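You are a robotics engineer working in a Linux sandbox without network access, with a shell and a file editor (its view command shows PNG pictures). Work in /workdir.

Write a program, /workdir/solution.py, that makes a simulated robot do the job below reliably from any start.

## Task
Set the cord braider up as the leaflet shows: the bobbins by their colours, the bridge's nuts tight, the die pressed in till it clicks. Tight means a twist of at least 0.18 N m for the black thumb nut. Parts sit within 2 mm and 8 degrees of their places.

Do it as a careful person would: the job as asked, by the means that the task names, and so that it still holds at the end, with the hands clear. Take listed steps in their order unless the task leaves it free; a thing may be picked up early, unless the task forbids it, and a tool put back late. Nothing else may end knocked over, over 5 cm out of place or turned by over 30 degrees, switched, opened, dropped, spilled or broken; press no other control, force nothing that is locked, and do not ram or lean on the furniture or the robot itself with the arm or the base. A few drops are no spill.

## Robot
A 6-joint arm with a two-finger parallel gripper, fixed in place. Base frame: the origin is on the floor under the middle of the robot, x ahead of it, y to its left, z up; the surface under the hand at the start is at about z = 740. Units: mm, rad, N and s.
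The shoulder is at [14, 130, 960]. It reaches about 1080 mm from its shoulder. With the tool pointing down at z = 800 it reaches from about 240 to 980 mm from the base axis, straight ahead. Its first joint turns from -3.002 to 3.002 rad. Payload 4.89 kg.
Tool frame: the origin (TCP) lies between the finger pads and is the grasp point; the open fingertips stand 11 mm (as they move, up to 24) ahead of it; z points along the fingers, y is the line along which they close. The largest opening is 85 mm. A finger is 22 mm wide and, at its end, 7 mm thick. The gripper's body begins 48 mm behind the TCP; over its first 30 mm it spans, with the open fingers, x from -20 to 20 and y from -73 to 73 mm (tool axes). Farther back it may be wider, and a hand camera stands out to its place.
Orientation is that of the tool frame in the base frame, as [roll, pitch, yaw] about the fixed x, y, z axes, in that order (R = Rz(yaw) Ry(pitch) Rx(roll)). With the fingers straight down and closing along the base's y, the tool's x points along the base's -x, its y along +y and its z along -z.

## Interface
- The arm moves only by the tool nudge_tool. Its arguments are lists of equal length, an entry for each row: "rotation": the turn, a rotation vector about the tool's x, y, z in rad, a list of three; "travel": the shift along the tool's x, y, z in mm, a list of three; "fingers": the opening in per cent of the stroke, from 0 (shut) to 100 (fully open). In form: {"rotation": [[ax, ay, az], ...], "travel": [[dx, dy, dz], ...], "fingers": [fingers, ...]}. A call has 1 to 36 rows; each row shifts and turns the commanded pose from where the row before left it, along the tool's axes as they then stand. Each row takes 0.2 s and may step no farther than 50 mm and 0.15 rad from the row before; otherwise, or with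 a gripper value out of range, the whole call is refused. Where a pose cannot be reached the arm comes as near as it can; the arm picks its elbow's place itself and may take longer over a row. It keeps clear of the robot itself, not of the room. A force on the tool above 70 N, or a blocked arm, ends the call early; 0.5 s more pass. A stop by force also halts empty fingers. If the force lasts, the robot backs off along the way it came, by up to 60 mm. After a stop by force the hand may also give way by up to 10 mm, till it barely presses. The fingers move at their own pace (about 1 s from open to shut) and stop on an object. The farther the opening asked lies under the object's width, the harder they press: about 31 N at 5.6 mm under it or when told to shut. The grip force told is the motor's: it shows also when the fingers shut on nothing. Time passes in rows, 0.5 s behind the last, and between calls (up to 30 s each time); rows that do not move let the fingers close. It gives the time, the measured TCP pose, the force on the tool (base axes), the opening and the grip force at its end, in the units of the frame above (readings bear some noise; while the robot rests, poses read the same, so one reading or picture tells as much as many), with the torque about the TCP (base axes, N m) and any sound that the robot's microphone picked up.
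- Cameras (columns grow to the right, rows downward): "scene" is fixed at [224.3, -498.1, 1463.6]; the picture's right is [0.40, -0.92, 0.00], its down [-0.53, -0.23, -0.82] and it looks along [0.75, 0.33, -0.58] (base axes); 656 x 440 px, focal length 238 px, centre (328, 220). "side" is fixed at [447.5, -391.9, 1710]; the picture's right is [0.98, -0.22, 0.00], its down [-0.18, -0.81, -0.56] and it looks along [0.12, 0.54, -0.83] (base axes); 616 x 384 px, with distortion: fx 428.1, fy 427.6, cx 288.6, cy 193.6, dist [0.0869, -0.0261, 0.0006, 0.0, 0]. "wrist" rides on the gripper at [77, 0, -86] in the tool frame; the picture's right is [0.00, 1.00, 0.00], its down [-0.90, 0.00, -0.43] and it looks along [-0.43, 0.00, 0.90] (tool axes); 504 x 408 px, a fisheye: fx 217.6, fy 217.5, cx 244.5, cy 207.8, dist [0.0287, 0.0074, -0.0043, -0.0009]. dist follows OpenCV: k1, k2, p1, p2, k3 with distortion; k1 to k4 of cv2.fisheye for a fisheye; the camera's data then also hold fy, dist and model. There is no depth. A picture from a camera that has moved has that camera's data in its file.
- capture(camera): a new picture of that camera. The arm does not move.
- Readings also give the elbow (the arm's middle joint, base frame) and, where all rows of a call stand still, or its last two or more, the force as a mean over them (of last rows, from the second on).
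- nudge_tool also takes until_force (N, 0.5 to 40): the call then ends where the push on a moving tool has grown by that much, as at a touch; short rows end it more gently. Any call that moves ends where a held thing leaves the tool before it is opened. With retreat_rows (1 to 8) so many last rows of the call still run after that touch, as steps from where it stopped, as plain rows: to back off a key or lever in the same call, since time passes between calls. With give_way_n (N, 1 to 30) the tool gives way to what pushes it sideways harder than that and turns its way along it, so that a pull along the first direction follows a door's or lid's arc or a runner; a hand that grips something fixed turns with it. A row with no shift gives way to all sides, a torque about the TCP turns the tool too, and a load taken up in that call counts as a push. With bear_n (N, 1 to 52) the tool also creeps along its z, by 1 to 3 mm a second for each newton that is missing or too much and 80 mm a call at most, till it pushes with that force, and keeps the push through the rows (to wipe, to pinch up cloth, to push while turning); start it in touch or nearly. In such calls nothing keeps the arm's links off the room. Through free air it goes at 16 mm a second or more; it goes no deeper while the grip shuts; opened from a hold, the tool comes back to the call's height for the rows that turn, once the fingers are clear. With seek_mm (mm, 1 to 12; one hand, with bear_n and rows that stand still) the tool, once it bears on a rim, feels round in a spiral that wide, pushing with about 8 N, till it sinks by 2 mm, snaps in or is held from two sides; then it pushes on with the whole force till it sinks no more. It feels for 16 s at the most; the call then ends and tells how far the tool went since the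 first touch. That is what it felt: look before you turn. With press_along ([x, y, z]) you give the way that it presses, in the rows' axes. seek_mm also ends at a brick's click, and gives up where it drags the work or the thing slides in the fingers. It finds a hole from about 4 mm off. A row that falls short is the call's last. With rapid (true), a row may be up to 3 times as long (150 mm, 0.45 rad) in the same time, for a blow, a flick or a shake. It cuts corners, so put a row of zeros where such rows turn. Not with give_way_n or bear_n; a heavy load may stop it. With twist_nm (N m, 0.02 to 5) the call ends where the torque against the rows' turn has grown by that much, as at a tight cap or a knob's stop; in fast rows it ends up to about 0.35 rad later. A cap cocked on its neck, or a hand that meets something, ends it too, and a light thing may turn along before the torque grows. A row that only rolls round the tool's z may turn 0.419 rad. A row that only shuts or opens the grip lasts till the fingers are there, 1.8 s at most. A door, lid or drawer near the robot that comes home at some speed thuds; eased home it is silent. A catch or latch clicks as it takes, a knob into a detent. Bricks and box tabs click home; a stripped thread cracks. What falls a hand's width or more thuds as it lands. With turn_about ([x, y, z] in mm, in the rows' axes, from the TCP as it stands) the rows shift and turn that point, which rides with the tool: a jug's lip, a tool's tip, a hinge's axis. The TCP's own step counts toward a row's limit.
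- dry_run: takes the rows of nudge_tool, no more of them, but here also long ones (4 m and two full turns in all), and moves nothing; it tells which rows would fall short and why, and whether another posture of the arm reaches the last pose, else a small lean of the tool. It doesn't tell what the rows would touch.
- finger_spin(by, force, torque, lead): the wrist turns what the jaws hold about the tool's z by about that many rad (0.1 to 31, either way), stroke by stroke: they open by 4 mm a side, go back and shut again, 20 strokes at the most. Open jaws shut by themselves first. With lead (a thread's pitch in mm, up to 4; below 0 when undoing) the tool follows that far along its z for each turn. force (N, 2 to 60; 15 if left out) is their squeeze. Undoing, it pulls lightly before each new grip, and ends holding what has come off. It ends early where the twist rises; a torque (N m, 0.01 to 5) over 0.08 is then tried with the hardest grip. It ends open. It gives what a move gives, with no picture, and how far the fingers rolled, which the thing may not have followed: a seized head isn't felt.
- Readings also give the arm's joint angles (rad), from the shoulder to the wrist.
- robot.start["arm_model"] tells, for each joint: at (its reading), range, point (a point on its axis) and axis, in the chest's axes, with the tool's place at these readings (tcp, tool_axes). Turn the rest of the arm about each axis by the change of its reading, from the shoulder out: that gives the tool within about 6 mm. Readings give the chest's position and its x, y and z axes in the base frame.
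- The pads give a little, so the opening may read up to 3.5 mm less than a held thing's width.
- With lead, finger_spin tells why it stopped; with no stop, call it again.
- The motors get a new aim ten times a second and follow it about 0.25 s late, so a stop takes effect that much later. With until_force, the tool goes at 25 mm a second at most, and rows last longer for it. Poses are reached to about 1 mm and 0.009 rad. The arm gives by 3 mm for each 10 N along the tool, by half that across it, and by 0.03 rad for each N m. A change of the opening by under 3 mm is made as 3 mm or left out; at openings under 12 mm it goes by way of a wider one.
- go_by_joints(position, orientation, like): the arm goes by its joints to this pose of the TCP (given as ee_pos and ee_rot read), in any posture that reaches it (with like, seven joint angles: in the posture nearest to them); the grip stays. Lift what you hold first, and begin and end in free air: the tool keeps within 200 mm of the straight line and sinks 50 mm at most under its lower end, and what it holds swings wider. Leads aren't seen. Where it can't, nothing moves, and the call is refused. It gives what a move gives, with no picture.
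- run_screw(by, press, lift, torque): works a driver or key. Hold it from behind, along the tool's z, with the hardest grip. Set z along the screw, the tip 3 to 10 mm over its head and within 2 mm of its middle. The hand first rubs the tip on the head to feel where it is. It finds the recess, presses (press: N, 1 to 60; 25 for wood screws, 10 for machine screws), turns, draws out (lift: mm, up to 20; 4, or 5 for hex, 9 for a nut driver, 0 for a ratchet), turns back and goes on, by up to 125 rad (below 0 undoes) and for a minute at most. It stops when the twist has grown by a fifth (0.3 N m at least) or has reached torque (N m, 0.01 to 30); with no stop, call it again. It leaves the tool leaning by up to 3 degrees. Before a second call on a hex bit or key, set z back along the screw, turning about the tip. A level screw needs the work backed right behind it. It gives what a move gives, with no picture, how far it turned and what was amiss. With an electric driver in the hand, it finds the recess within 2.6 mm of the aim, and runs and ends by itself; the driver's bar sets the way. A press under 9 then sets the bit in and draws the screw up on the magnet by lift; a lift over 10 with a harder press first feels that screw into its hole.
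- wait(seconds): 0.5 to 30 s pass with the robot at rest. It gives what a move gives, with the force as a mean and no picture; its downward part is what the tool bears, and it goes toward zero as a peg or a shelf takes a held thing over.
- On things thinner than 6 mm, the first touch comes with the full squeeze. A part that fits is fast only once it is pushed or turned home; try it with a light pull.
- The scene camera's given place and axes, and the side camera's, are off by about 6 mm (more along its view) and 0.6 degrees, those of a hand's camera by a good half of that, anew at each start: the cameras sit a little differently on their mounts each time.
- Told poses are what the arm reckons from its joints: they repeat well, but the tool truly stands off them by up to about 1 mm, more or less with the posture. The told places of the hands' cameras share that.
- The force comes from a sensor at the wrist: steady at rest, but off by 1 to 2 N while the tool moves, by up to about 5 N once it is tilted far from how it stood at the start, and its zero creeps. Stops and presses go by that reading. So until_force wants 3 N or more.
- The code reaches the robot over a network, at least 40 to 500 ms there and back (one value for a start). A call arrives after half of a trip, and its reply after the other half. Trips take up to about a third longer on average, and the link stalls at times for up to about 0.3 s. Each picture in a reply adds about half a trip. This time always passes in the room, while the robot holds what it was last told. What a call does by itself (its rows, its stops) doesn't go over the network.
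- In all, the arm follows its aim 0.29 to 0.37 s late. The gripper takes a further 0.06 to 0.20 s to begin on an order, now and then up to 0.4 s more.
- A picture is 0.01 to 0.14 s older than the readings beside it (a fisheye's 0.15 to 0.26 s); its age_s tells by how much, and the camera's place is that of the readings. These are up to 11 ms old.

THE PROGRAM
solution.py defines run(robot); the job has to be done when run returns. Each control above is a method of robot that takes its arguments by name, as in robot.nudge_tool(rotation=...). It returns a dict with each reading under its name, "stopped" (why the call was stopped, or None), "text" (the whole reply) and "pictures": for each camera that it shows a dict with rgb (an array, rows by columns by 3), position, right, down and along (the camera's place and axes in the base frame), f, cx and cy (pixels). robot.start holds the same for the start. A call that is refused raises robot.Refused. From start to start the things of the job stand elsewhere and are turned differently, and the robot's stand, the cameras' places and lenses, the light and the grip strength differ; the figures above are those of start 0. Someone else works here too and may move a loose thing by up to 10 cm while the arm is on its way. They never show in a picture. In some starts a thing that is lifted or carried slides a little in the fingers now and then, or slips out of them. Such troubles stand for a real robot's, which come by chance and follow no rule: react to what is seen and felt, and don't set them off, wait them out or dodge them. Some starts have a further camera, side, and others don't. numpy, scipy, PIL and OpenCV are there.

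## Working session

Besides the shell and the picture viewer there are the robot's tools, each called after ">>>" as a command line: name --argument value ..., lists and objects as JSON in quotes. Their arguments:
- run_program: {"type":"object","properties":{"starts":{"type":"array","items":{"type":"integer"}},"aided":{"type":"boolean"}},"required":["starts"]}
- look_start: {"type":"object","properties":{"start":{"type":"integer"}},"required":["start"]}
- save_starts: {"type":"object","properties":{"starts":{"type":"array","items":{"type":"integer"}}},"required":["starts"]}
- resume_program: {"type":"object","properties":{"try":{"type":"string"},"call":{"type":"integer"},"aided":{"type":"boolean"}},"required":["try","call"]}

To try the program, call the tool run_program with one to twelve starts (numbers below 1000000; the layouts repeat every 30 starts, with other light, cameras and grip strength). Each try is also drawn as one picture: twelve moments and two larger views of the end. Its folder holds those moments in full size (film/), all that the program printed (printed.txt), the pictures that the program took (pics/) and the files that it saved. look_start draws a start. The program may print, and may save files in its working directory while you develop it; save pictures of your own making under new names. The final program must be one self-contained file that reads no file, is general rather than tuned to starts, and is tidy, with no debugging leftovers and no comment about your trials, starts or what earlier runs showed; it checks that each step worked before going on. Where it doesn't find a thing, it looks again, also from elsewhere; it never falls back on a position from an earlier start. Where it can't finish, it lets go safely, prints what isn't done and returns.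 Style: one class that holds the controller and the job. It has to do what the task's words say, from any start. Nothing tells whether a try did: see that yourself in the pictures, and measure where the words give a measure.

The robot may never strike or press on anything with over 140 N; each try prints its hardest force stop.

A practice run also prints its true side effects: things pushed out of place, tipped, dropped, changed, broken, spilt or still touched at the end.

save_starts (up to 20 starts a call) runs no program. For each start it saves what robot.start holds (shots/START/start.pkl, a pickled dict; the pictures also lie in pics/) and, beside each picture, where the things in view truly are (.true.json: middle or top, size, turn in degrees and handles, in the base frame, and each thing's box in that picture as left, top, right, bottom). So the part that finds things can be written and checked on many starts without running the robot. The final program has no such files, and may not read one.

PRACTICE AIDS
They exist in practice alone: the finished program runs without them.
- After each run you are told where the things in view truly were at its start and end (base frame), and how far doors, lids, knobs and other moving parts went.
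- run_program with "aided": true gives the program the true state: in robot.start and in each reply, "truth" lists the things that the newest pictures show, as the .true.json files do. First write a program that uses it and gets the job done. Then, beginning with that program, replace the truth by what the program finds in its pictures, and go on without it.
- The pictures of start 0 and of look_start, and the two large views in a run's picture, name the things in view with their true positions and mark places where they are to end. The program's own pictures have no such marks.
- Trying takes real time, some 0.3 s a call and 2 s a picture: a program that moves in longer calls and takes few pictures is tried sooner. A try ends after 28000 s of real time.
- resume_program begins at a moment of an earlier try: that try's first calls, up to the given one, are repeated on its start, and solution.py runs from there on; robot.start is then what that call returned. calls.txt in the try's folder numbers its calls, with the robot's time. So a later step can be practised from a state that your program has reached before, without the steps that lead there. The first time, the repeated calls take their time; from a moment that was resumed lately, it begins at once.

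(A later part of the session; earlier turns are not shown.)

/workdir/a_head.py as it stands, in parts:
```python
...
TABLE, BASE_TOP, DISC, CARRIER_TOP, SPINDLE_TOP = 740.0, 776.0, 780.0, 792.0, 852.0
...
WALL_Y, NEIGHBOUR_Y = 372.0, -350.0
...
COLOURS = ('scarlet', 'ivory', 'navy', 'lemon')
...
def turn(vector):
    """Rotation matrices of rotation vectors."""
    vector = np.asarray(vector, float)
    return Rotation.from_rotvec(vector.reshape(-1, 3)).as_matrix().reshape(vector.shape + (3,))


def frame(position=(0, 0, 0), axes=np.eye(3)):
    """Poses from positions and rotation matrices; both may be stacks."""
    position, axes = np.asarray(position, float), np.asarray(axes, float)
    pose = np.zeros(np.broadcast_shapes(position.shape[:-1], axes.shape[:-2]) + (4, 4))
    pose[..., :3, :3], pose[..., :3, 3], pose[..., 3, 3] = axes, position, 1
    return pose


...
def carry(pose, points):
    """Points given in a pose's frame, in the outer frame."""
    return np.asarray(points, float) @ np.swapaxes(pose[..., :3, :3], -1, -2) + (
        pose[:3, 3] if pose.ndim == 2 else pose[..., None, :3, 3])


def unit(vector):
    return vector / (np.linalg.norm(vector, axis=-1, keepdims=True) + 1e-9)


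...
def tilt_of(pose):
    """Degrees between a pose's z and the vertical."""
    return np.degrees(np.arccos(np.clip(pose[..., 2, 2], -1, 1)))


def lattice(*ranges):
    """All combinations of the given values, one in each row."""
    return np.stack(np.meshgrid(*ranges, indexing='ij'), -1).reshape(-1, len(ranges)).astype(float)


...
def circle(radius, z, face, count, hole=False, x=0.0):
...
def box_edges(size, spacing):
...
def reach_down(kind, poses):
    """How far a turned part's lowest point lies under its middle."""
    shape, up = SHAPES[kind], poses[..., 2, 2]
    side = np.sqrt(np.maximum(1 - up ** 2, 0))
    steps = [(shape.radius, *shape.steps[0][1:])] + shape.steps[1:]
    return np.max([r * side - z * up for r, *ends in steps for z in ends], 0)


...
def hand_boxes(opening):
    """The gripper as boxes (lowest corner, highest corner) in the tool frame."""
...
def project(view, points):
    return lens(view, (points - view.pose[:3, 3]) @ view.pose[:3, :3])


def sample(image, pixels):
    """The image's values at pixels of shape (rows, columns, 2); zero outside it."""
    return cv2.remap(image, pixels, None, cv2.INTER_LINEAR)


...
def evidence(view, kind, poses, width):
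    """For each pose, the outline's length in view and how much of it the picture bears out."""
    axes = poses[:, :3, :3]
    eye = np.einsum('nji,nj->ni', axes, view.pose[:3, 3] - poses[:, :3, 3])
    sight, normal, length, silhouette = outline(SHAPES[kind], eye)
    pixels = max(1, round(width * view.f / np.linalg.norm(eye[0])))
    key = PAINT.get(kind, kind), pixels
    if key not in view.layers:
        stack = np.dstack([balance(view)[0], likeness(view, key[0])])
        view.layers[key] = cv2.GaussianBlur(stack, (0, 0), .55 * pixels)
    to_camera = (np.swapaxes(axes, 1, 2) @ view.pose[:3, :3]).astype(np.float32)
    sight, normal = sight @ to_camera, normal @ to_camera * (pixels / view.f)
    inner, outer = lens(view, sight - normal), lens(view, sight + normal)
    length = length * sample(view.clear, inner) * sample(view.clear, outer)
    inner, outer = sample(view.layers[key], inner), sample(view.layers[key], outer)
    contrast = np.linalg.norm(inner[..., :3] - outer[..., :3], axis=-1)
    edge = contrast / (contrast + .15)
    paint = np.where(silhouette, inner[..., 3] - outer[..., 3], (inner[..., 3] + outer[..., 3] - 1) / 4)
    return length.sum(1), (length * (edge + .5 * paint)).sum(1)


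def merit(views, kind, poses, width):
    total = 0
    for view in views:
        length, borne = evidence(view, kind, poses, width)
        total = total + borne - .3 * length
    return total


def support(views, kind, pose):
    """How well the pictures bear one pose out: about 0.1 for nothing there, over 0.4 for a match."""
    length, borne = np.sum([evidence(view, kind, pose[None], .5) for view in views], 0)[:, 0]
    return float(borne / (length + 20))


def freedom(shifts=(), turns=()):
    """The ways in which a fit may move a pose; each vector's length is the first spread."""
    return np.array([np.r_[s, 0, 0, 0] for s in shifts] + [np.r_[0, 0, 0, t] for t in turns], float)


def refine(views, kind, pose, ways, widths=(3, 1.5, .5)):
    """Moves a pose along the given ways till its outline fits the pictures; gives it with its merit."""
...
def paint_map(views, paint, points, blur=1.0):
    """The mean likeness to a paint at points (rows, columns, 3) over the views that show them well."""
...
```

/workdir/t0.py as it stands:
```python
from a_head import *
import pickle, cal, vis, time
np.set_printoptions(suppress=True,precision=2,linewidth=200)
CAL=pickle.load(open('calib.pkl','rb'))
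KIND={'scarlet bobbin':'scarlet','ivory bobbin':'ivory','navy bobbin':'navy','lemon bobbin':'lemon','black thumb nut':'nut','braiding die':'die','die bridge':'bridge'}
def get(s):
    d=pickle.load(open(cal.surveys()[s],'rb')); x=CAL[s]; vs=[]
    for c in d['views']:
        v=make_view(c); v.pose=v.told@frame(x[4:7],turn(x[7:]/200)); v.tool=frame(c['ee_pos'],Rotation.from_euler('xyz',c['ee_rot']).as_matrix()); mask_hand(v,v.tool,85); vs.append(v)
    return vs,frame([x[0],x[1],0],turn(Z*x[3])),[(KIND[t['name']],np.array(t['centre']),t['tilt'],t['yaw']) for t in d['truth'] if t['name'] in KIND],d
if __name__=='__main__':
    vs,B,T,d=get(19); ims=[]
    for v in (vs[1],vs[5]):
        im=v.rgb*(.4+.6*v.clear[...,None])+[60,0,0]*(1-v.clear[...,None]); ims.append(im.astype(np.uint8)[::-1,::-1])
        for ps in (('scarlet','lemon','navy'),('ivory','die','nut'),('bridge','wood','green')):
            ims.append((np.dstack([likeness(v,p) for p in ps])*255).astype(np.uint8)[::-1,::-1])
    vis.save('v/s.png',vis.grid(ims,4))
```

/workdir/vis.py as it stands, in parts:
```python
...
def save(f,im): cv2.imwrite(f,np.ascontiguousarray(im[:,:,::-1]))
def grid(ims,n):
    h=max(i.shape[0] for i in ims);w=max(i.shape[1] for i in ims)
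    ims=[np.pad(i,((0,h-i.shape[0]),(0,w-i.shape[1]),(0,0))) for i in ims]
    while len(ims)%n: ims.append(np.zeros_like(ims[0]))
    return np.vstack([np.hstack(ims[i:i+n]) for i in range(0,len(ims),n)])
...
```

View /workdir/v/s.png

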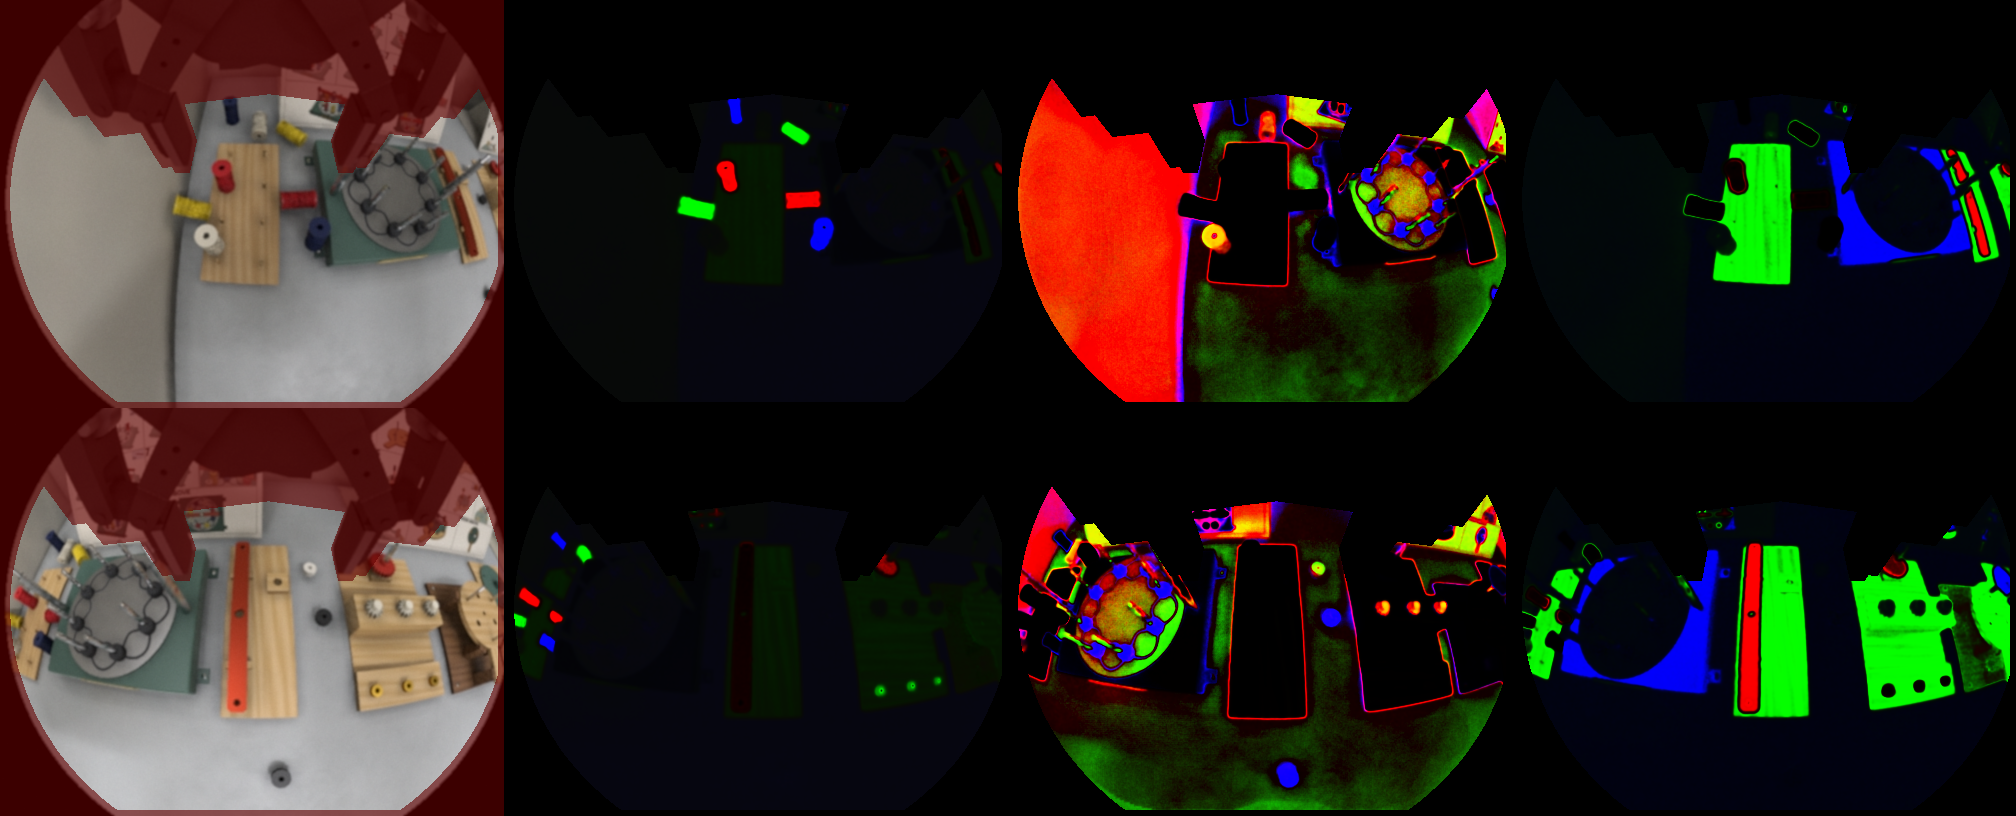

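```bash
cd /workdir && cat > a2.py <<'E'


def best_views(views, point, count):
    """The nearest views that show a point and its surroundings."""
    around = point + lattice((-12, 12), (-12, 12), (0,))[None]
    ranks = []
    for view in views:
        ray = point - view.pose[:3, 3]
        shown = sample(view.clear, project(view, around)).mean()
        ranks.append(np.linalg.norm(ray) * (2 + unit(ray)[2]) / max(shown, .01) if shown > .4 else np.inf)
    return [views[i] for i in np.argsort(ranks)[:count] if ranks[i] < np.inf]


def axis_choices(kind):
    """Leans that cover all ways in which a turned part can lie."""
    leans = [np.zeros(3)]
    for tilt in np.radians(np.arange(22.5, 91 if kind in COLOURS else 181, 22.5)):
        count = max(1, round(14 * math.sin(tilt)))
        leans += [tilt * turn(Z * 2 * math.pi * i / count) @ X for i in range(count)]
    return turn(leans)


def fit_part(views, kind, near):
    """Pose and merit of a turned part whose middle lies within about 8 mm of a point."""
    size = 5.0 if kind in COLOURS else 3.0
    places = near + size * lattice((-1, 0, 1), (-1, 0, 1), (-1, 0, 1))
    poses = frame(places[None], axis_choices(kind)[:, None])
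    poses[..., 2, 3] = np.maximum(poses[..., 2, 3], TABLE + reach_down(kind, poses))
    merits = merit(views, kind, poses.reshape(-1, 4, 4), .8 * size).reshape(poses.shape[:2])
    seeds = poses[np.arange(len(poses)), merits.argmax(1)]
    best = refine(views, kind, seeds[0], freedom(.6 * size * np.eye(3)))
    best, tried = (best[0], best[1] + .04 * abs(best[1])), []
    for seed in seeds[np.argsort(-merits.max(1))]:
        if len(tried) < 3 and all(seed[:3, 2] @ axis < .8 for axis in tried):
            tried.append(seed[:3, 2])
            fit = refine(views, kind, seed, freedom(.5 * size * np.eye(3), .17 * seed[:3, :2].T))
            if fit[1] > best[1] and fit[0][2, 3] - reach_down(kind, fit[0]) > TABLE - 4:
                best = fit
    return best
E
cat > t1.py <<'E'
import sys
from t0 import *
import a_head
exec(open('a2.py').read())
def spots(vs,kind,B,count):
    xs=np.arange(-380,330,4.); ys=np.arange(NEIGHBOUR_Y,WALL_Y-12,4.); zs=(755,766,777) if kind in COLOURS else (749,757)
    vol=[]
    for z in zs:
        P=carry(B,lattice(xs,ys,[z])).reshape(len(xs),len(ys),3)
        m=paint_map(vs,kind,P); s=2.2 if kind in COLOURS else 1.3
        vol.append(cv2.GaussianBlur(m,(0,0),s)-.8*cv2.GaussianBlur(m,(0,0),3*s))
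    vol=np.array(vol); vol[:,(abs(xs)<115)[:,None]&(abs(ys)<140)[None]]=0; out=[]
    for _ in range(count):
        k,i,j=np.unravel_index(vol.argmax(),vol.shape); out.append((vol[k,i,j],carry(B,[xs[i],ys[j],zs[k]])))
        vol[:,np.hypot((xs-xs[i])[:,None],(ys-ys[j])[None])<(30 if kind in COLOURS else 20)]=0
    return out
for s in map(int,sys.argv[1:]):
    vs,B,T,d=get(s); t0=time.time(); line=[]
    for kind in COLOURS+('nut','die'):
        n=1 if kind=='die' else 2; tr=[t for t in T if t[0]==kind]
        for r,(v,p) in enumerate(spots(vs[:6],kind,B,n+1)):
            t=min(tr,key=lambda t:np.linalg.norm(t[1]-p)); real=np.linalg.norm(t[1]-p)<20
            if v<.1 and not real: continue
            bv=best_views(vs,p,4); pose,m=fit_part(bv,kind,p); su=support(bv,kind,pose); e=pose[:3,3]-t[1]; ti=tilt_of(pose); ti=min(ti,180-ti) if kind in COLOURS else ti
            if not real: line.append(f'FP {kind} r{r} v{v:.2f} s{su:.2f} {carry(np.linalg.inv(B),p).round()}')
            elif np.linalg.norm(e)>2 or abs(ti-t[2])>5 or su<.5 or r>=n: line.append(f'{kind} r{r} v{v:.2f} s{su:.2f} e{e.round(1)} T{ti:.0f}/{t[2]}')
    print(s,f'{time.time()-t0:.0f}s',' | '.join(line),flush=True)
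E
export OMP_NUM_THREADS=1; (python t1.py $(seq 0 14) > o1.txt &  python t1.py $(seq 15 29) > o2.txt; wait); cat o1.txt o2.txt
```

```text
0 7s FP scarlet r2 v0.19 s0.80 [ 44. 302. 755.] | FP ivory r2 v0.33 s0.46 [172. 170. 755.] | FP navy r2 v0.36 s0.94 [216. 326. 755.] | FP lemon r2 v0.16 s0.94 [-48. 314. 777.] | nut r0 v0.57 s0.85 e[0.6 0.1 1.8] T152/0 | FP nut r2 v0.35 s0.36 [ 76. 174. 749.] | die r0 v0.47 s0.72 e[-1.7 -1.4  0.9] T168/90 | FP die r1 v0.46 s0.66 [164.  90. 757.]
1 7s FP scarlet r2 v0.22 s0.98 [ 68. 346. 755.] | FP ivory r2 v0.32 s0.50 [ 172. -202.  766.] | FP navy r2 v0.36 s0.87 [144. 338. 755.] | FP lemon r2 v0.19 s0.84 [-12. 282. 755.] | nut r0 v0.58 s0.85 e[ 0.3 -0.8  4.3] T176/0 | nut r1 v0.53 s0.77 e[ 2.7 -1.6 -1.1] T156/48 | FP nut r2 v0.29 s0.50 [   0. -350.  749.] | die r0 v0.47 s0.79 e[ 0.3 -0.1  5.7] T162/0 | FP die r1 v0.42 s0.63 [172. 114. 757.]
2 7s FP scarlet r2 v0.49 s0.86 [ 36. 350. 755.] | FP ivory r2 v0.28 s0.46 [ 176. -194.  766.] | navy r1 v0.49 s0.91 e[-0.8  0.8 -1.8] T0/0 | FP navy r2 v0.34 s0.89 [228. 270. 755.] | FP lemon r2 v0.52 s0.90 [-40. 358. 755.] | nut r0 v0.57 s0.87 e[ 0.3 -0.2  1.2] T157/0 | nut r1 v0.55 s0.76 e[-1.2 -1.1 -1.2] T159/45 | FP nut r2 v0.34 s0.46 [-16. 358. 757.] | die r0 v0.49 s0.77 e[-0.7 -0.4  5.1] T143/0 | FP die r1 v0.44 s0.65 [176. 114. 749.]
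3 7s FP scarlet r2 v0.28 s0.96 [-52. 358. 755.] | FP ivory r2 v0.36 s0.32 [  20. -278.  755.] | FP navy r2 v0.34 s0.90 [-132.  178.  755.] | FP lemon r2 v0.23 s0.81 [ 56. 218. 755.] | nut r0 v0.58 s0.87 e[-1.1 -0.6  3.7] T176/0 | nut r1 v0.58 s0.82 e[-1.4  0.7  5.8] T170/0 | nut r2 v0.38 s0.84 e[-0.5  0.2  2.2] T154/0 | die r0 v0.50 s0.69 e[ 2.2 -1.3 -6.7] T0/50 | FP die r1 v0.39 s0.56 [172. -46. 749.]
4 7s scarlet r0 v0.52 s0.85 e[-1.6  1.6 -1.5] T0/0 | scarlet r1 v0.49 s0.91 e[-1.8  1.5 -0.9] T0/0 | FP scarlet r2 v0.21 s0.91 [ 24. 330. 755.] | ivory r0 v0.50 s0.86 e[-1.9  0.9 -0.1] T0/0 | ivory r1 v0.48 s0.90 e[-1.8  1.3 -0.5] T0/0 | FP ivory r2 v0.37 s0.48 [ 184. -230.  755.] | navy r0 v0.50 s0.92 e[-2.1  0.8 -0.8] T0/0 | navy r1 v0.49 s0.94 e[-1.4  1.5 -1.5] T0/0 | FP navy r2 v0.20 s0.88 [ 88. 310. 755.] | lemon r0 v0.54 s0.89 e[-1.9  1.1 -0.1] T0/0 | lemon r1 v0.48 s0.88 e[-1.5  1.8 -0.5] T0/0 | FP lemon r2 v0.18 s0.88 [-40. 294. 755.] | nut r0 v0.59 s0.86 e[-1.2  2.  -1.8] T0/0 | nut r1 v0.59 s0.98 e[-2.8  1.8 -1. ] T0/0 | FP nut r2 v0.34 s0.45 [-172.  230.  749.] | die r0 v0.46 s0.78 e[-2.   1.6  4.9] T168/0 | FP die r1 v0.41 s0.65 [184.  90. 757.]
5 7s FP scarlet r2 v0.45 s0.88 [-56. 354. 755.] | FP ivory r2 v0.26 s0.47 [256. 234. 777.] | navy r0 v0.52 s0.91 e[-0.3  1.8 -1.4] T0/0 | FP navy r2 v0.28 s0.98 [-312.   22.  755.] | lemon r1 v0.49 s0.95 e[-1.6  1.6 -0.9] T0/0 | FP lemon r2 v0.20 s0.87 [ 12. 282. 755.] | nut r0 v0.60 s0.84 e[-0.9  2.6  3.5] T144/0 | nut r1 v0.53 s0.78 e[0.8 0.4 0.3] T156/51 | FP nut r2 v0.31 s0.49 [   4. -350.  749.] | FP die r0 v0.43 s0.63 [168. 166. 757.] | die r1 v0.41 s0.79 e[0.6 0.4 3.7] T176/0
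6 7s FP scarlet r2 v0.22 s0.92 [  8. 354. 755.] | ivory r1 v0.38 s0.75 e[-1.5  1.3  1.3] T0/0 | FP ivory r2 v0.35 s0.41 [244. 258. 777.] | FP navy r2 v0.29 s0.86 [-88. 186. 755.] | FP lemon r1 v0.48 s0.89 [-16. 266. 755.] | FP lemon r2 v0.22 s0.90 [100. 226. 755.] | nut r0 v0.58 s0.85 e[-1.5  1.6 -1.6] T0/0 | nut r1 v0.56 s0.80 e[-0.4 -2.6 -0.4] T143/43 | FP nut r2 v0.27 s0.47 [   0. -350.  749.] | die r0 v0.45 s0.68 e[-1.8 -2.   0.9] T150/90 | FP die r1 v0.36 s0.55 [168. 206. 757.]
7 7s FP scarlet r2 v0.29 s0.62 [ 40. 358. 755.] | ivory r1 v0.52 s0.80 e[-2.4 -0.9  1.1] T11/12 | FP ivory r2 v0.37 s0.49 [  44. -282.  755.] | FP navy r2 v0.40 s0.91 [120. 358. 755.] | lemon r0 v0.52 s0.90 e[-2.2 -0.7 -0.1] T0/0 | FP lemon r2 v0.31 s0.88 [ 20. 178. 755.] | nut r0 v0.61 s0.71 e[-1.5 -1.4  4.6] T164/0 | nut r1 v0.59 s0.69 e[-0.3 -0.8  3.1] T176/0 | FP nut r2 v0.36 s0.56 [-188.  358.  757.] | die r0 v0.47 s0.80 e[-0.2 -0.4  5. ] T170/0 | FP die r1 v0.43 s0.65 [176. 150. 757.]
8 8s FP scarlet r2 v0.19 s0.90 [ 60. 286. 755.] | ivory r1 v0.51 s0.81 e[-1.6 -0.7  2.5] T0/0 | FP ivory r2 v0.33 s0.41 [  72. -282.  755.] | navy r0 v0.46 s0.99 e[-1.  -1.1  1.6] T0/0 | FP navy r2 v0.41 s0.99 [268. 310. 766.] | lemon r1 v0.44 s0.87 e[-0.5 -1.   1.8] T0/0 | FP lemon r2 v0.38 s0.96 [ 80. 358. 755.] | nut r0 v0.60 s0.76 e[-1.1 -1.1  4.6] T153/0 | nut r1 v0.57 s0.85 e[-2.5 -1.2  2. ] T166/40 | FP nut r2 v0.37 s0.53 [-188.  254.  749.] | die r0 v0.44 s0.79 e[-0.4 -1.5  5.9] T169/0 | FP die r1 v0.41 s0.54 [176. -10. 757.]
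9 7s scarlet r1 v0.52 s0.87 e[-1.5 -0.6 -1.6] T0/0 | FP scarlet r2 v0.28 s0.96 [ 40. 354. 755.] | FP ivory r1 v0.43 s0.72 [116. 246. 766.] | ivory r2 v0.43 s0.85 e[-1.  -0.4  0.7] T0/0 | FP navy r2 v0.35 s0.96 [184. 314. 755.] | FP lemon r2 v0.18 s0.92 [-48. 334. 755.] | nut r1 v0.57 s0.71 e[-1.1 -1.4  3.5] T177/0 | FP nut r2 v0.34 s0.51 [   4. -350.  749.] | die r0 v0.48 s0.78 e[-0.7 -1.1  4.3] T168/0 | FP die r1 v0.44 s0.66 [176.  94. 757.]
10 7s FP scarlet r2 v0.25 s0.65 [ 72. 318. 755.] | FP ivory r2 v0.39 s0.42 [188. 194. 755.] | navy r0 v0.48 s0.85 e[ 2.1  1.9 -2.1] T23/25 | FP navy r2 v0.25 s0.84 [ 88. 310. 777.] | FP lemon r2 v0.23 s0.81 [  8. 306. 755.] | nut r1 v0.55 s0.81 e[-0.2  0.4  0.1] T157/47 | FP nut r2 v0.36 s0.48 [ 96. 142. 757.] | die r0 v0.45 s0.81 e[1.6 0.1 5.8] T168/0 | FP die r1 v0.38 s0.56 [184.  58. 749.]
11 7s scarlet r0 v0.51 s0.92 e[-2.2  2.6 -1.7] T0/0 | scarlet r1 v0.50 s0.79 e[-1.3  1.1 -1.3] T0/0 | FP scarlet r2 v0.34 s0.92 [ 56. 358. 755.] | FP ivory r2 v0.31 s0.45 [  64. -258.  766.] | navy r0 v0.51 s0.93 e[-1.   2.6 -0.7] T0/0 | FP navy r2 v0.35 s0.77 [192. 330. 755.] | lemon r0 v0.53 s0.91 e[-1.6  2.5 -1.2] T0/0 | lemon r1 v0.53 s0.85 e[-1.   1.6 -0.6] T0/0 | FP lemon r2 v0.23 s0.85 [ 72. 274. 755.] | nut r0 v0.59 s0.77 e[-0.2  3.1  4.2] T153/0 | nut r1 v0.59 s0.85 e[0.1 2.  1.5] T161/0 | FP nut r2 v0.45 s0.55 [-256.  222.  749.] | FP die r0 v0.44 s0.62 [180. 166. 757.] | die r1 v0.43 s0.79 e[0.9 1.9 5. ] T168/0
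12 8s scarlet r0 v0.53 s0.87 e[-0.3 -0.3 -2.4] T87/90 | FP scarlet r2 v0.49 s0.87 [  8. 354. 755.] | ivory r0 v0.47 s0.82 e[-0.  -1.8 -1.3] T0/0 | FP ivory r2 v0.33 s0.39 [  76. -278.  755.] | FP navy r2 v0.24 s0.89 [ 84. 310. 755.] | FP lemon r2 v0.23 s0.83 [  4. 182. 766.] | nut r0 v0.60 s0.76 e[-0.3 -1.   5.1] T177/0 | nut r1 v0.58 s0.84 e[ 0.5 -0.5  1.2] T160/0 | FP nut r2 v0.44 s0.53 [-224.  234.  749.] | die r0 v0.49 s0.60 e[ 2.3 -1.8 -8. ] T0/50 | FP die r1 v0.39 s0.64 [172. 122. 749.]
13 7s FP scarlet r2 v0.23 s0.94 [-12. 354. 755.] | FP ivory r2 v0.33 s0.43 [  88. -266.  755.] | FP navy r2 v0.38 s1.01 [212. 274. 755.] | FP lemon r2 v0.24 s0.64 [ 36. 142. 755.] | nut r1 v0.47 s0.74 e[-0.2 -2.7 -0. ] T160/42 | FP nut r2 v0.27 s0.50 [328. 154. 749.] | die r0 v0.46 s0.79 e[ 0.4 -1.8  4.9] T168/0 | FP die r1 v0.41 s0.66 [184. 118. 749.]
14 7s scarlet r0 v0.53 s0.82 e[ 0.9 -0.8 -1.8] T0/0 | FP scarlet r2 v0.21 s0.91 [-24. 354. 755.] | FP ivory r2 v0.33 s0.40 [236. 226. 755.] | FP navy r2 v0.30 s0.90 [148. 250. 755.] | FP lemon r2 v0.18 s0.91 [-188.  326.  755.] | nut r0 v0.60 s0.76 e[ 0.5 -0.4  1.4] T156/0 | nut r1 v0.58 s0.82 e[ 1.6 -0.1  2.5] T155/0 | FP nut r2 v0.38 s0.50 [-208.  198.  749.] | die r0 v0.47 s0.82 e[ 0.7 -0.4  5.8] T152/0 | FP die r1 v0.36 s0.58 [184. 178. 757.]
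15 8s scarlet r1 v0.52 s0.79 e[ 1.6  1.  -1.5] T0/0 | FP scarlet r2 v0.20 s0.87 [ 44. 302. 755.] | ivory r0 v0.46 s0.80 e[ 2.4  1.  -0. ] T0/0 | FP ivory r2 v0.35 s0.47 [  24. -278.  766.] | navy r0 v0.49 s0.81 e[ 1.2  1.5 -1.1] T90/90 | navy r1 v0.47 s0.90 e[ 0.9  1.4 -1.6] T0/0 | FP navy r2 v0.43 s0.81 [ 84. 350. 755.] | lemon r0 v0.53 s0.88 e[ 1.8  1.3 -0.1] T0/0 | lemon r1 v0.52 s0.93 e[ 1.7  1.2 -0.5] T0/0 | FP lemon r2 v0.26 s0.93 [ 12. 318. 777.] | nut r0 v0.61 s0.71 e[1.4 1.7 3. ] T154/0 | nut r1 v0.59 s0.71 e[ 2.4 -0.2  1.5] T169/0 | FP nut r2 v0.34 s0.48 [-172.  194.  749.] | FP die r0 v0.45 s0.60 [152.  86. 757.] | die r1 v0.44 s0.78 e[2.9 0.2 4.1] T170/0
16 7s scarlet r0 v0.55 s0.87 e[-2.   0.  -1.2] T0/0 | FP scarlet r2 v0.23 s0.87 [ 40. 342. 755.] | ivory r0 v0.52 s0.73 e[-2.4 -0.6  0.2] T0/0 | ivory r1 v0.50 s0.82 e[-2.  -0.1  0.9] T0/0 | FP ivory r2 v0.34 s0.47 [184. 206. 755.] | navy r0 v0.53 s0.85 e[-1.5  0.3 -2.4] T0/0 | navy r1 v0.50 s0.87 e[-2.5 -0.4  0.8] T0/0 | FP navy r2 v0.28 s0.84 [128. 298. 755.] | lemon r1 v0.48 s0.72 e[-2.6 -0.6 -0.4] T88/90 | FP lemon r2 v0.35 s0.72 [ 64. 190. 755.] | nut r0 v0.58 s0.72 e[-3.  -1.1  1.1] T173/0 | nut r1 v0.57 s0.78 e[-2.6  1.5  2.3] T156/0 | FP nut r2 v0.41 s0.50 [-124.   46.  749.] | die r0 v0.49 s0.83 e[-2.2 -0.6  6.2] T169/5 | FP die r1 v0.45 s0.67 [176. 138. 757.]
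17 8s scarlet r0 v0.52 s0.84 e[-0.5  1.7 -1.3] T0/0 | scarlet r1 v0.51 s0.85 e[-1.2  1.8 -2.4] T88/90 | FP scarlet r2 v0.46 s0.85 [ 44. 354. 755.] | FP ivory r1 v0.48 s0.80 [104. 182. 755.] | FP ivory r2 v0.29 s0.42 [  64. -290.  755.] | FP navy r2 v0.33 s0.89 [152. 278. 755.] | FP lemon r2 v0.18 s0.90 [-24. 310. 777.] | nut r1 v0.56 s0.78 e[ 1.3  0.8 -0.2] T160/44 | FP nut r2 v0.35 s0.51 [  -4. -350.  749.] | FP die r0 v0.46 s0.64 [160. 110. 757.] | die r1 v0.45 s0.77 e[0.3 1.3 5.7] T164/0
18 8s FP scarlet r2 v0.20 s0.91 [ 44. 302. 755.] | ivory r0 v0.48 s0.76 e[ 1.9  0.8 -1.3] T87/90 | FP ivory r1 v0.45 s0.81 [120. 222. 755.] | FP ivory r2 v0.37 s0.76 [-144.  274.  766.] | FP navy r2 v0.37 s0.95 [188. 314. 777.] | FP lemon r2 v0.21 s0.85 [-24. 298. 755.] | nut r0 v0.58 s0.84 e[1.3 0.8 1.5] T158/0 | nut r1 v0.55 s0.83 e[ 1.3 -0.5 -2.5] T0/0 | FP nut r2 v0.37 s0.70 [-136.  278.  749.] | die r0 v0.46 s0.69 e[ 3.4 -2.2  2. ] T166/90 | FP die r1 v0.40 s0.64 [172. 106. 757.]
19 8s scarlet r0 v0.52 s0.75 e[ 1.4 -0.  -2.4] T90/90 | scarlet r1 v0.51 s0.80 e[ 1.5  1.2 -2.1] T0/0 | FP scarlet r2 v0.23 s0.68 [  8. 150. 755.] | FP ivory r0 v0.42 s0.49 [144. 234. 766.] | ivory r2 v0.38 s0.65 e[ 1.3 -0.1  1.3] T88/90 | navy r1 v0.49 s0.85 e[ 1.6  0.7 -1.8] T0/0 | FP navy r2 v0.37 s0.85 [224. 306. 755.] | lemon r0 v0.57 s0.76 e[2.4 1.5 0.3] T84/90 | FP lemon r2 v0.32 s0.76 [116. 162. 777.] | nut r0 v0.58 s0.83 e[ 1.7 -0.2  1.1] T160/0 | nut r1 v0.56 s0.73 e[0.2 0.6 5.3] T175/0 | FP nut r2 v0.38 s0.53 [  8. 358. 757.] | die r0 v0.50 s0.72 e[1.5 0.1 6.7] T144/0 | FP die r1 v0.41 s0.55 [180. 238. 757.]
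20 7s FP scarlet r2 v0.22 s0.91 [ 40. 346. 755.] | ivory r1 v0.45 s0.75 e[-0.6 -0.5  1.9] T36/36 | FP ivory r2 v0.32 s0.45 [  60. -242.  766.] | FP navy r2 v0.31 s0.89 [144. 302. 755.] | FP lemon r2 v0.14 s0.88 [-84. 310. 777.] | nut r0 v0.58 s0.86 e[1.3 0.5 3.5] T158/0 | nut r1 v0.58 s0.79 e[0.1 0.2 4.6] T175/0 | FP nut r2 v0.38 s0.53 [ 96. 146. 757.] | die r0 v0.41 s0.74 e[ 1.3 -0.   5. ] T171/0 | FP die r1 v0.38 s0.59 [184. 146. 757.]
21 7s scarlet r0 v0.53 s0.75 e[-1.8 -0.3 -3.1] T0/0 | scarlet r1 v0.52 s0.75 e[-2.4 -1.2 -0.7] T0/0 | FP scarlet r2 v0.24 s0.67 [ -4. 358. 755.] | ivory r0 v0.52 s0.75 e[-2.4  0.6 -0.5] T8/10 | ivory r1 v0.46 s0.75 e[-2.4 -1.1 -0.8] T0/0 | FP ivory r2 v0.32 s0.48 [180. 170. 755.] | navy r0 v0.51 s0.77 e[-2.3 -0.4 -3.2] T0/0 | navy r1 v0.50 s0.81 e[-2.1 -0.1 -2.2] T0/0 | FP navy r2 v0.38 s0.81 [240. 242. 755.] | lemon r0 v0.54 s0.80 e[-2.4 -0.7 -0.7] T0/0 | lemon r1 v0.53 s0.78 e[-2.5 -0.7 -1. ] T0/0 | FP lemon r2 v0.24 s0.74 [-24. 298. 755.] | nut r0 v0.62 s0.71 e[-1.6  0.7  1.9] T156/0 | nut r1 v0.59 s0.81 e[-1.   0.4  0.6] T163/0 | FP nut r2 v0.38 s0.42 [ 60. 170. 749.] | die r0 v0.52 s0.79 e[-1.7 -0.2  4.3] T160/0 | FP die r1 v0.44 s0.66 [172.  90. 757.]
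22 7s FP scarlet r2 v0.23 s0.90 [ 84. 282. 755.] | FP ivory r1 v0.40 s0.74 [124. 194. 755.] | FP ivory r2 v0.37 s0.44 [ 168. -194.  766.] | FP navy r2 v0.29 s0.95 [108. 334. 777.] | FP lemon r2 v0.24 s0.94 [-68. 358. 755.] | nut r0 v0.58 s0.82 e[ 1.  -2.3  5.5] T162/15 | FP nut r2 v0.33 s0.53 [-224.  126.  749.] | die r0 v0.52 s0.80 e[-0.  -1.6  0.8] T56/50 | FP die r1 v0.42 s0.63 [168. 118. 757.]
23 8s FP scarlet r2 v0.20 s0.82 [ 44. 302. 755.] | FP ivory r2 v0.33 s0.48 [ 168. -222.  766.] | navy r1 v0.48 s0.82 e[-0.4  0.1 -2.3] T87/90 | FP navy r2 v0.42 s0.82 [ 92. 350. 755.] | FP lemon r2 v0.22 s0.89 [ 36. 358. 755.] | nut r0 v0.61 s0.72 e[-0.1 -0.9  3.7] T176/0 | nut r1 v0.58 s0.79 e[-2.   0.7  1. ] T154/40 | FP nut r2 v0.37 s0.53 [   4. -350.  749.] | die r0 v0.50 s0.78 e[-0.2 -0.4  5.9] T159/0 | FP die r1 v0.39 s0.63 [168.  62. 757.]
24 8s FP scarlet r2 v0.22 s0.92 [ 28. 314. 755.] | FP ivory r1 v0.42 s0.77 [116. 206. 755.] | FP ivory r2 v0.28 s0.32 [  84. -314.  755.] | FP navy r2 v0.28 s0.68 [100. 302. 755.] | FP lemon r2 v0.20 s0.92 [-40. 318. 755.] | nut r0 v0.59 s0.80 e[ 0.6 -0.9  4.7] T174/0 | nut r1 v0.58 s0.86 e[ 0.9 -0.5  2.2] T152/0 | FP nut r2 v0.40 s0.86 [-180. -290.  757.] | die r0 v0.45 s0.77 e[ 2.  -1.   5.3] T166/0 | FP die r1 v0.41 s0.61 [180. 150. 757.]
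25 8s FP scarlet r2 v0.21 s0.88 [ 48. 318. 755.] | FP ivory r2 v0.42 s0.77 [-192.  254.  755.] | FP navy r2 v0.29 s0.82 [120. 330. 755.] | FP lemon r2 v0.21 s0.75 [ 72. 238. 755.] | nut r0 v0.59 s0.82 e[-0.3  0.   2.6] T154/0 | nut r1 v0.57 s0.79 e[-0.3 -0.2  1.7] T157/0 | FP nut r2 v0.43 s0.66 [-132.  250.  749.] | die r0 v0.48 s0.79 e[ 2.2 -0.5  3.9] T167/0 | FP die r1 v0.39 s0.50 [160. 106. 757.]
26 7s FP scarlet r2 v0.19 s0.64 [ 44. 302. 755.] | FP ivory r2 v0.32 s0.43 [ 160. -190.  777.] | FP navy r0 v0.47 s0.81 [ 80. 358. 755.] | navy r2 v0.46 s0.85 e[-0.3 -0.6 -0.8] T90/90 | FP lemon r2 v0.18 s0.97 [-12. 310. 777.] | nut r0 v0.60 s0.83 e[-1.3  0.6  6.6] T173/0 | FP nut r2 v0.44 s0.42 [-112.  358.  757.] | FP die r0 v0.43 s0.64 [168. 114. 757.] | die r1 v0.42 s0.77 e[-0.4 -0.9  4.9] T172/0
27 7s scarlet r1 v0.50 s0.84 e[ 1.9  0.3 -0.5] T0/0 | FP scarlet r2 v0.24 s0.92 [ 64. 310. 755.] | ivory r1 v0.41 s0.69 e[3.5 1.3 2.1] T6/0 | FP ivory r2 v0.39 s0.76 [-124.  350.  755.] | navy r0 v0.48 s0.90 e[ 1.8 -0.2  0.9] T89/90 | navy r2 v0.46 s0.90 e[ 1.8 -0.2  0.8] T89/90 | FP lemon r2 v0.17 s0.93 [-48. 350. 755.] | nut r0 v0.56 s0.78 e[0.8 0.6 2.7] T151/0 | nut r1 v0.55 s0.90 e[0.3 1.1 1.9] T153/0 | FP nut r2 v0.42 s0.90 [-272. -198.  757.] | die r0 v0.48 s0.80 e[ 2.1 -0.6  4.8] T148/0 | FP die r1 v0.38 s0.58 [-124.  338.  757.]
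28 7s FP scarlet r2 v0.37 s0.94 [204. 318. 755.] | FP ivory r2 v0.33 s0.76 [136. 150. 755.] | navy r0 v0.50 s0.87 e[-0.5  0.8 -1.8] T0/0 | FP navy r2 v0.39 s0.91 [264. 186. 755.] | FP lemon r2 v0.17 s0.88 [-52. 298. 755.] | nut r0 v0.58 s0.80 e[0.  0.8 3.7] T158/15 | nut r1 v0.58 s0.80 e[-1.1  1.1  4.8] T174/0 | FP nut r2 v0.39 s0.53 [ 96. 146. 757.] | die r0 v0.48 s0.80 e[ 0.7 -0.4  5.1] T165/0 | FP die r1 v0.44 s0.64 [180. -14. 749.]
29 7s FP scarlet r2 v0.24 s0.93 [ 68. 318. 755.] | ivory r1 v0.40 s0.72 e[ 0.4 -1.6  1.5] T0/0 | FP ivory r2 v0.30 s0.65 [160. 118. 766.] | FP navy r2 v0.25 s0.63 [148. 254. 755.] | FP lemon r2 v0.22 s0.82 [ 64. 250. 755.] | nut r0 v0.62 s0.76 e[ 0.3 -0.9  5.5] T173/0 | FP nut r2 v0.30 s0.45 [-152.  302.  749.] | die r0 v0.46 s0.79 e[-0.5 -1.   6. ] T165/0 | FP die r1 v0.39 s0.64 [172. 102. 749.]
```

```bash
cd /workdir && cat > t2.py <<'E'
import sys
import t0
from t0 import *
src=open('a_head.py').read()+open('a2.py').read()
base,pw,c0=map(float,sys.argv[1:4])
src=src.replace('borne - .3 * length',f'borne - {base} * length').replace('(inner[..., 3] + outer[..., 3] - 1) / 4','(inner[..., 3] + outer[..., 3] - 2) / 4').replace('edge + .5 * paint',f'edge + {pw} * paint').replace('contrast + .15',f'contrast + {c0}')
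exec(src)
bad=[];n=0;er=[]
for s in range(30):
    vs,B,T,d=get(s)
    for k,p,ti,_ in T:
        if k in('nut','die') and (ti>0 or s%3==0):
            q=p+[1,-1,1.5]; bv=best_views(vs,q,4); pose,m=fit_part(bv,k,q); n+=1
            if abs(tilt_of(pose)-ti)>10: bad.append(f'{s}{k[0]}{tilt_of(pose):.0f}/{ti}')
print(sys.argv[1:],len(bad),n,' '.join(bad))
E
export OMP_NUM_THREADS=1; (python t2.py .5 .5 .15; python t2.py .65 .5 .15;python t2.py .5 .2 .15) > o1.txt & (python t2.py .4 .3 .3; python t2.py .5 .5 .06;python t2.py .7 .3 .06) > o2.txt; wait; cat o1.txt o2.txt
```

```text
['.5', '.5', '.15'] 7 42 6d79/90 10n134/47 18d79/90 23n155/40 27n153/0 27d148/0 28n160/15
['.65', '.5', '.15'] 5 42 6d75/90 15n14/0 15d10/0 18d79/90 27d15/0
['.5', '.2', '.15'] 9 42 6d79/90 8n165/40 15n21/0 15d171/0 21d169/0 23n154/40 27n152/0 27d148/0 28n0/15
['.4', '.3', '.3'] 6 42 6d76/90 15n19/0 18d79/90 23n154/40 27n153/0 27d10/0
['.5', '.5', '.06'] 29 42 0n154/0 0d167/90 2n159/45 3n175/0 3d96/50 5n156/51 6d150/90 8n160/40 9n176/0 9d164/0 10n156/47 12n159/0 12d0/50 15n165/0 15n174/0 15d170/0 16d169/5 17n160/44 18n175/0 21n163/0 21n157/0 21d158/0 22n161/15 23n155/40 24n153/0 24d158/0 27n154/0 27d148/0 28n161/15
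['.7', '.3', '.06'] 5 42 6d79/90 8n160/40 18d79/90 27n155/0 27d147/0
```

```bash
cd /workdir && python - <<'E'
import re
s=open('a_head.py').read()
s=s.replace('borne - .3 * length','borne - .58 * length').replace('(inner[..., 3] + outer[..., 3] - 1) / 4','(inner[..., 3] + outer[..., 3] - 2) / 4').replace('contrast + .15','contrast + .2')
open('a_head.py','w').write(s)
E
cat > t3.py <<'E'
from t0 import *
ims=[]
for s in (0,21):
    vs,B,T,d=get(s)
    for v in (vs[1],vs[3]):
        S=4; im=vis.up(np.clip(v.rgb*1.6,0,255).astype(np.uint8),S)
        for low,high in hand_boxes(85)[[0,4]]:
            e=box_edges(high-low+[0,0,0],1)[:,0]+(low+high)/2
            for u in project(v,carry(v.tool,e)): cv2.circle(im,tuple(((u+.5)*S-.5).round().astype(int)),1,(0,255,0),-1)
        ims.append(im[220*S:320*S,130*S:360*S][::-1,::-1])
vis.save('v/s.png',vis.grid(ims,2))
E
python t3.py
```

```text
(no output)
```

View /workdir/v/s.png

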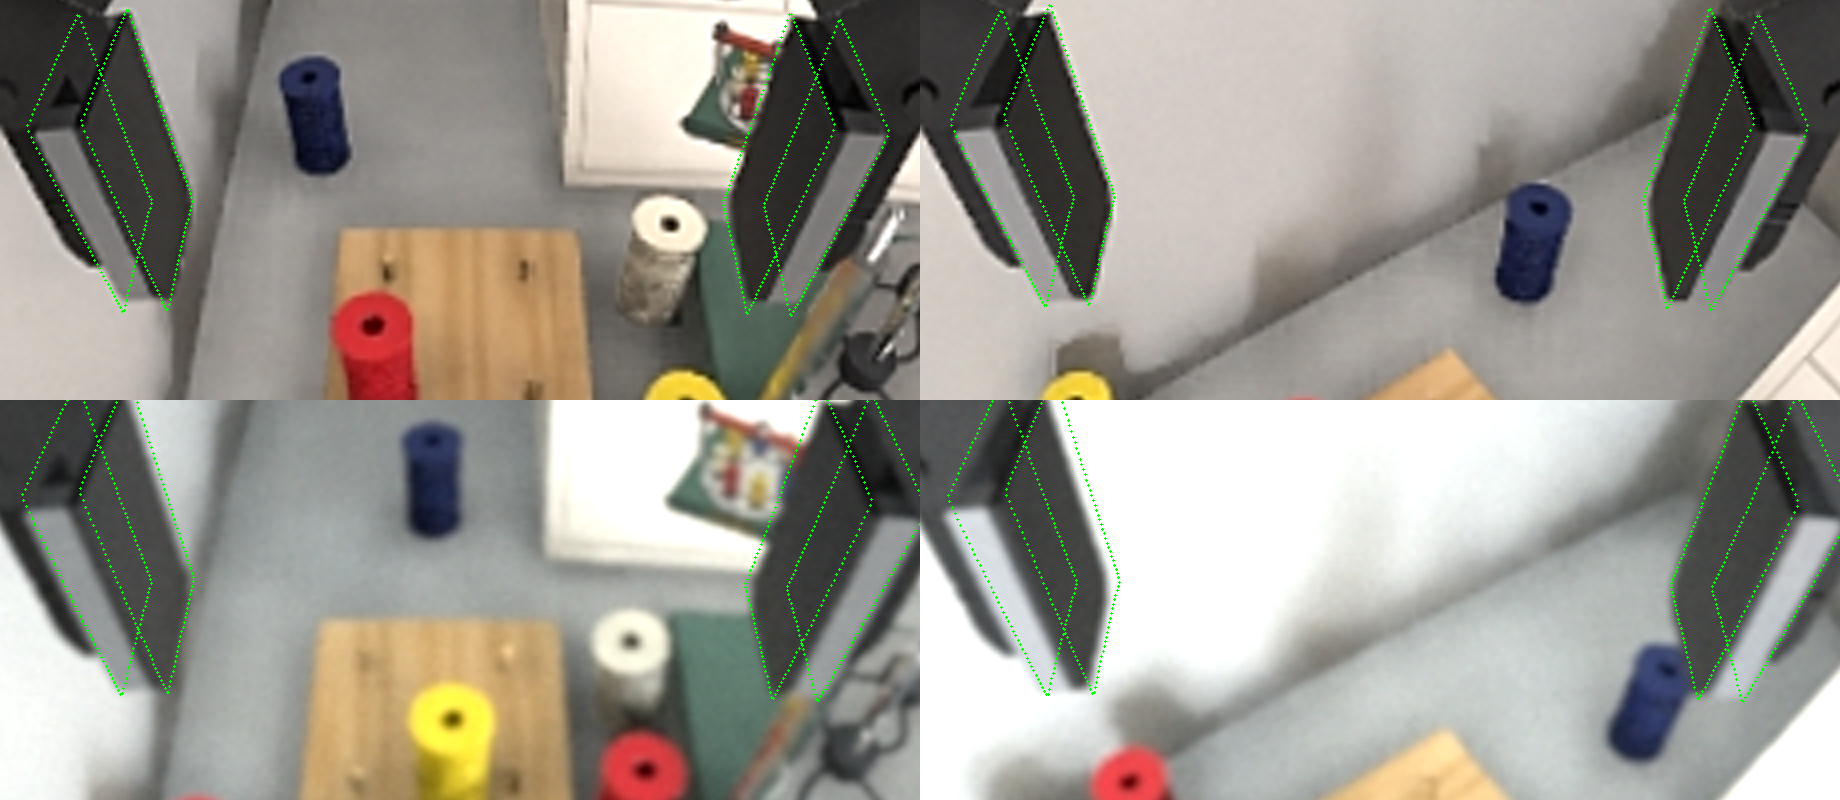

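```bash
cd /workdir && cat > t4.py <<'E'
from t0 import *
import os
# start, end, brighter side
def lines(g):
    L=[((-11,42.6+g[0],-22),(-11,42.6+g[0],5),-Y),((-8,42.6,9.5+g[1]),(8,42.6,9.5+g[1]),Z),((11,44.8+g[2],-22),(11,44.8+g[2],6),Y),((11,46,-27+g[3]),(11,48.5,-27+g[3]),Z)]
    P=[];T=[];N=[];I=[]
    for i,(a,b,n) in enumerate(L):
        for m in ([1,1,1],[1,-1,1]):
            k=8 if i<3 else 3
            P.append(np.linspace(a,b,k)*m); T.append(np.tile(unit(np.subtract(b,a)*m),(k,1))); N.append(np.tile(n*m,(k,1))); I+= [i]*k
    return [np.concatenate(v) for v in (P,T,N)]+[np.array(I)]
D=[]
for s in range(30):
    vs,B,T,d=get(s); v=vs[0]; im=np.median([w.rgb[...,1] for w in vs],0).astype(np.float32)
    cam0=np.linalg.inv(v.tool)@v.told; v.pose=np.linalg.inv(v.tool)@v.pose
    P,T,N,I=lines(np.zeros(4)); uv=project(v,P); t=unit(project(v,P+T)-uv); n=t[:,::-1]*[-1,1]; n*=np.sign(((project(v,P+N)-uv)*n).sum(1))[:,None]
    st=np.arange(-7,7.01,.25); pr=sample(im,(uv[:,None]+st[None,:,None]*n[:,None]).astype(np.float32)); g=pr[:,8:]-pr[:,:-8]
    g=np.maximum(g-.5*g.max(1,keepdims=True),0); off=(g*st[4:-4]).sum(1)/(g.sum(1)+1e-6)
    D.append((v,cam0,uv+off[:,None]*n,n,CAL[s][4:],d['views'][0]['ee_pos']))
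def res(g,s,h):
    v,cam0,m,n,_,_=D[s]; v.pose=cam0@frame(h[:3],turn(h[3:]/200)); return ((project(v,lines(g)[0])-m)*n).sum(1)
g=least_squares(lambda g:np.concatenate([res(g,s,D[s][4]) for s in range(30)]),np.zeros(4),diff_step=None,x_scale=1,jac=lambda g:np.stack([(np.concatenate([res(g+.1*e,s,D[s][4])-res(g,s,D[s][4]) for s in range(30)]))/.1 for e in np.eye(4)],1),loss='soft_l1').x
print(g); out=[]
for s in range(30):
    h=D[s][4]; f=lambda t:res(g,s,np.r_[h[:3]+t,h[3:]]); r=least_squares(f,np.zeros(3),jac=lambda t:np.stack([(f(t+.1*e)-f(t))/.1 for e in np.eye(3)],1),loss='soft_l1',f_scale=.3)
    out.append(np.r_[r.x,np.sqrt(np.mean(r.fun**2)),[r.fun[I==i].mean() for i in range(4)]])
out=np.array(out); print(out[[0,4,11,15,16,19,21,27]]); print(out.mean(0),out.std(0))
E
python t4.py
```

```text
[ 0.2   1.08 -0.46  0.43]
[[ 0.25 -0.32 -0.08  0.24  0.01  0.03 -0.05 -0.02]
 [-2.01 -0.24 -0.82  1.07 -0.05  0.05 -0.22  0.62]
 [-1.   -0.95 -0.25  1.16  0.    0.07 -0.29 -1.16]
 [-0.42 -1.03 -1.55  0.89  0.15  0.05 -0.43  0.  ]
 [-0.94  0.5   1.17  0.51  0.13  0.11 -0.01 -0.12]
 [-0.89 -1.13 -0.23  1.01  0.22  0.16  0.21 -1.16]
 [ 0.03  1.14 -0.05  0.54  0.26  0.11  0.22 -0.23]
 [-0.05 -1.04 -0.36  0.51  0.05  0.06 -0.22 -0.05]]
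[-0.42 -0.15 -0.11  0.52  0.08  0.08 -0.09 -0.16] [0.73 0.63 0.49 0.31 0.08 0.04 0.22 0.33]
```

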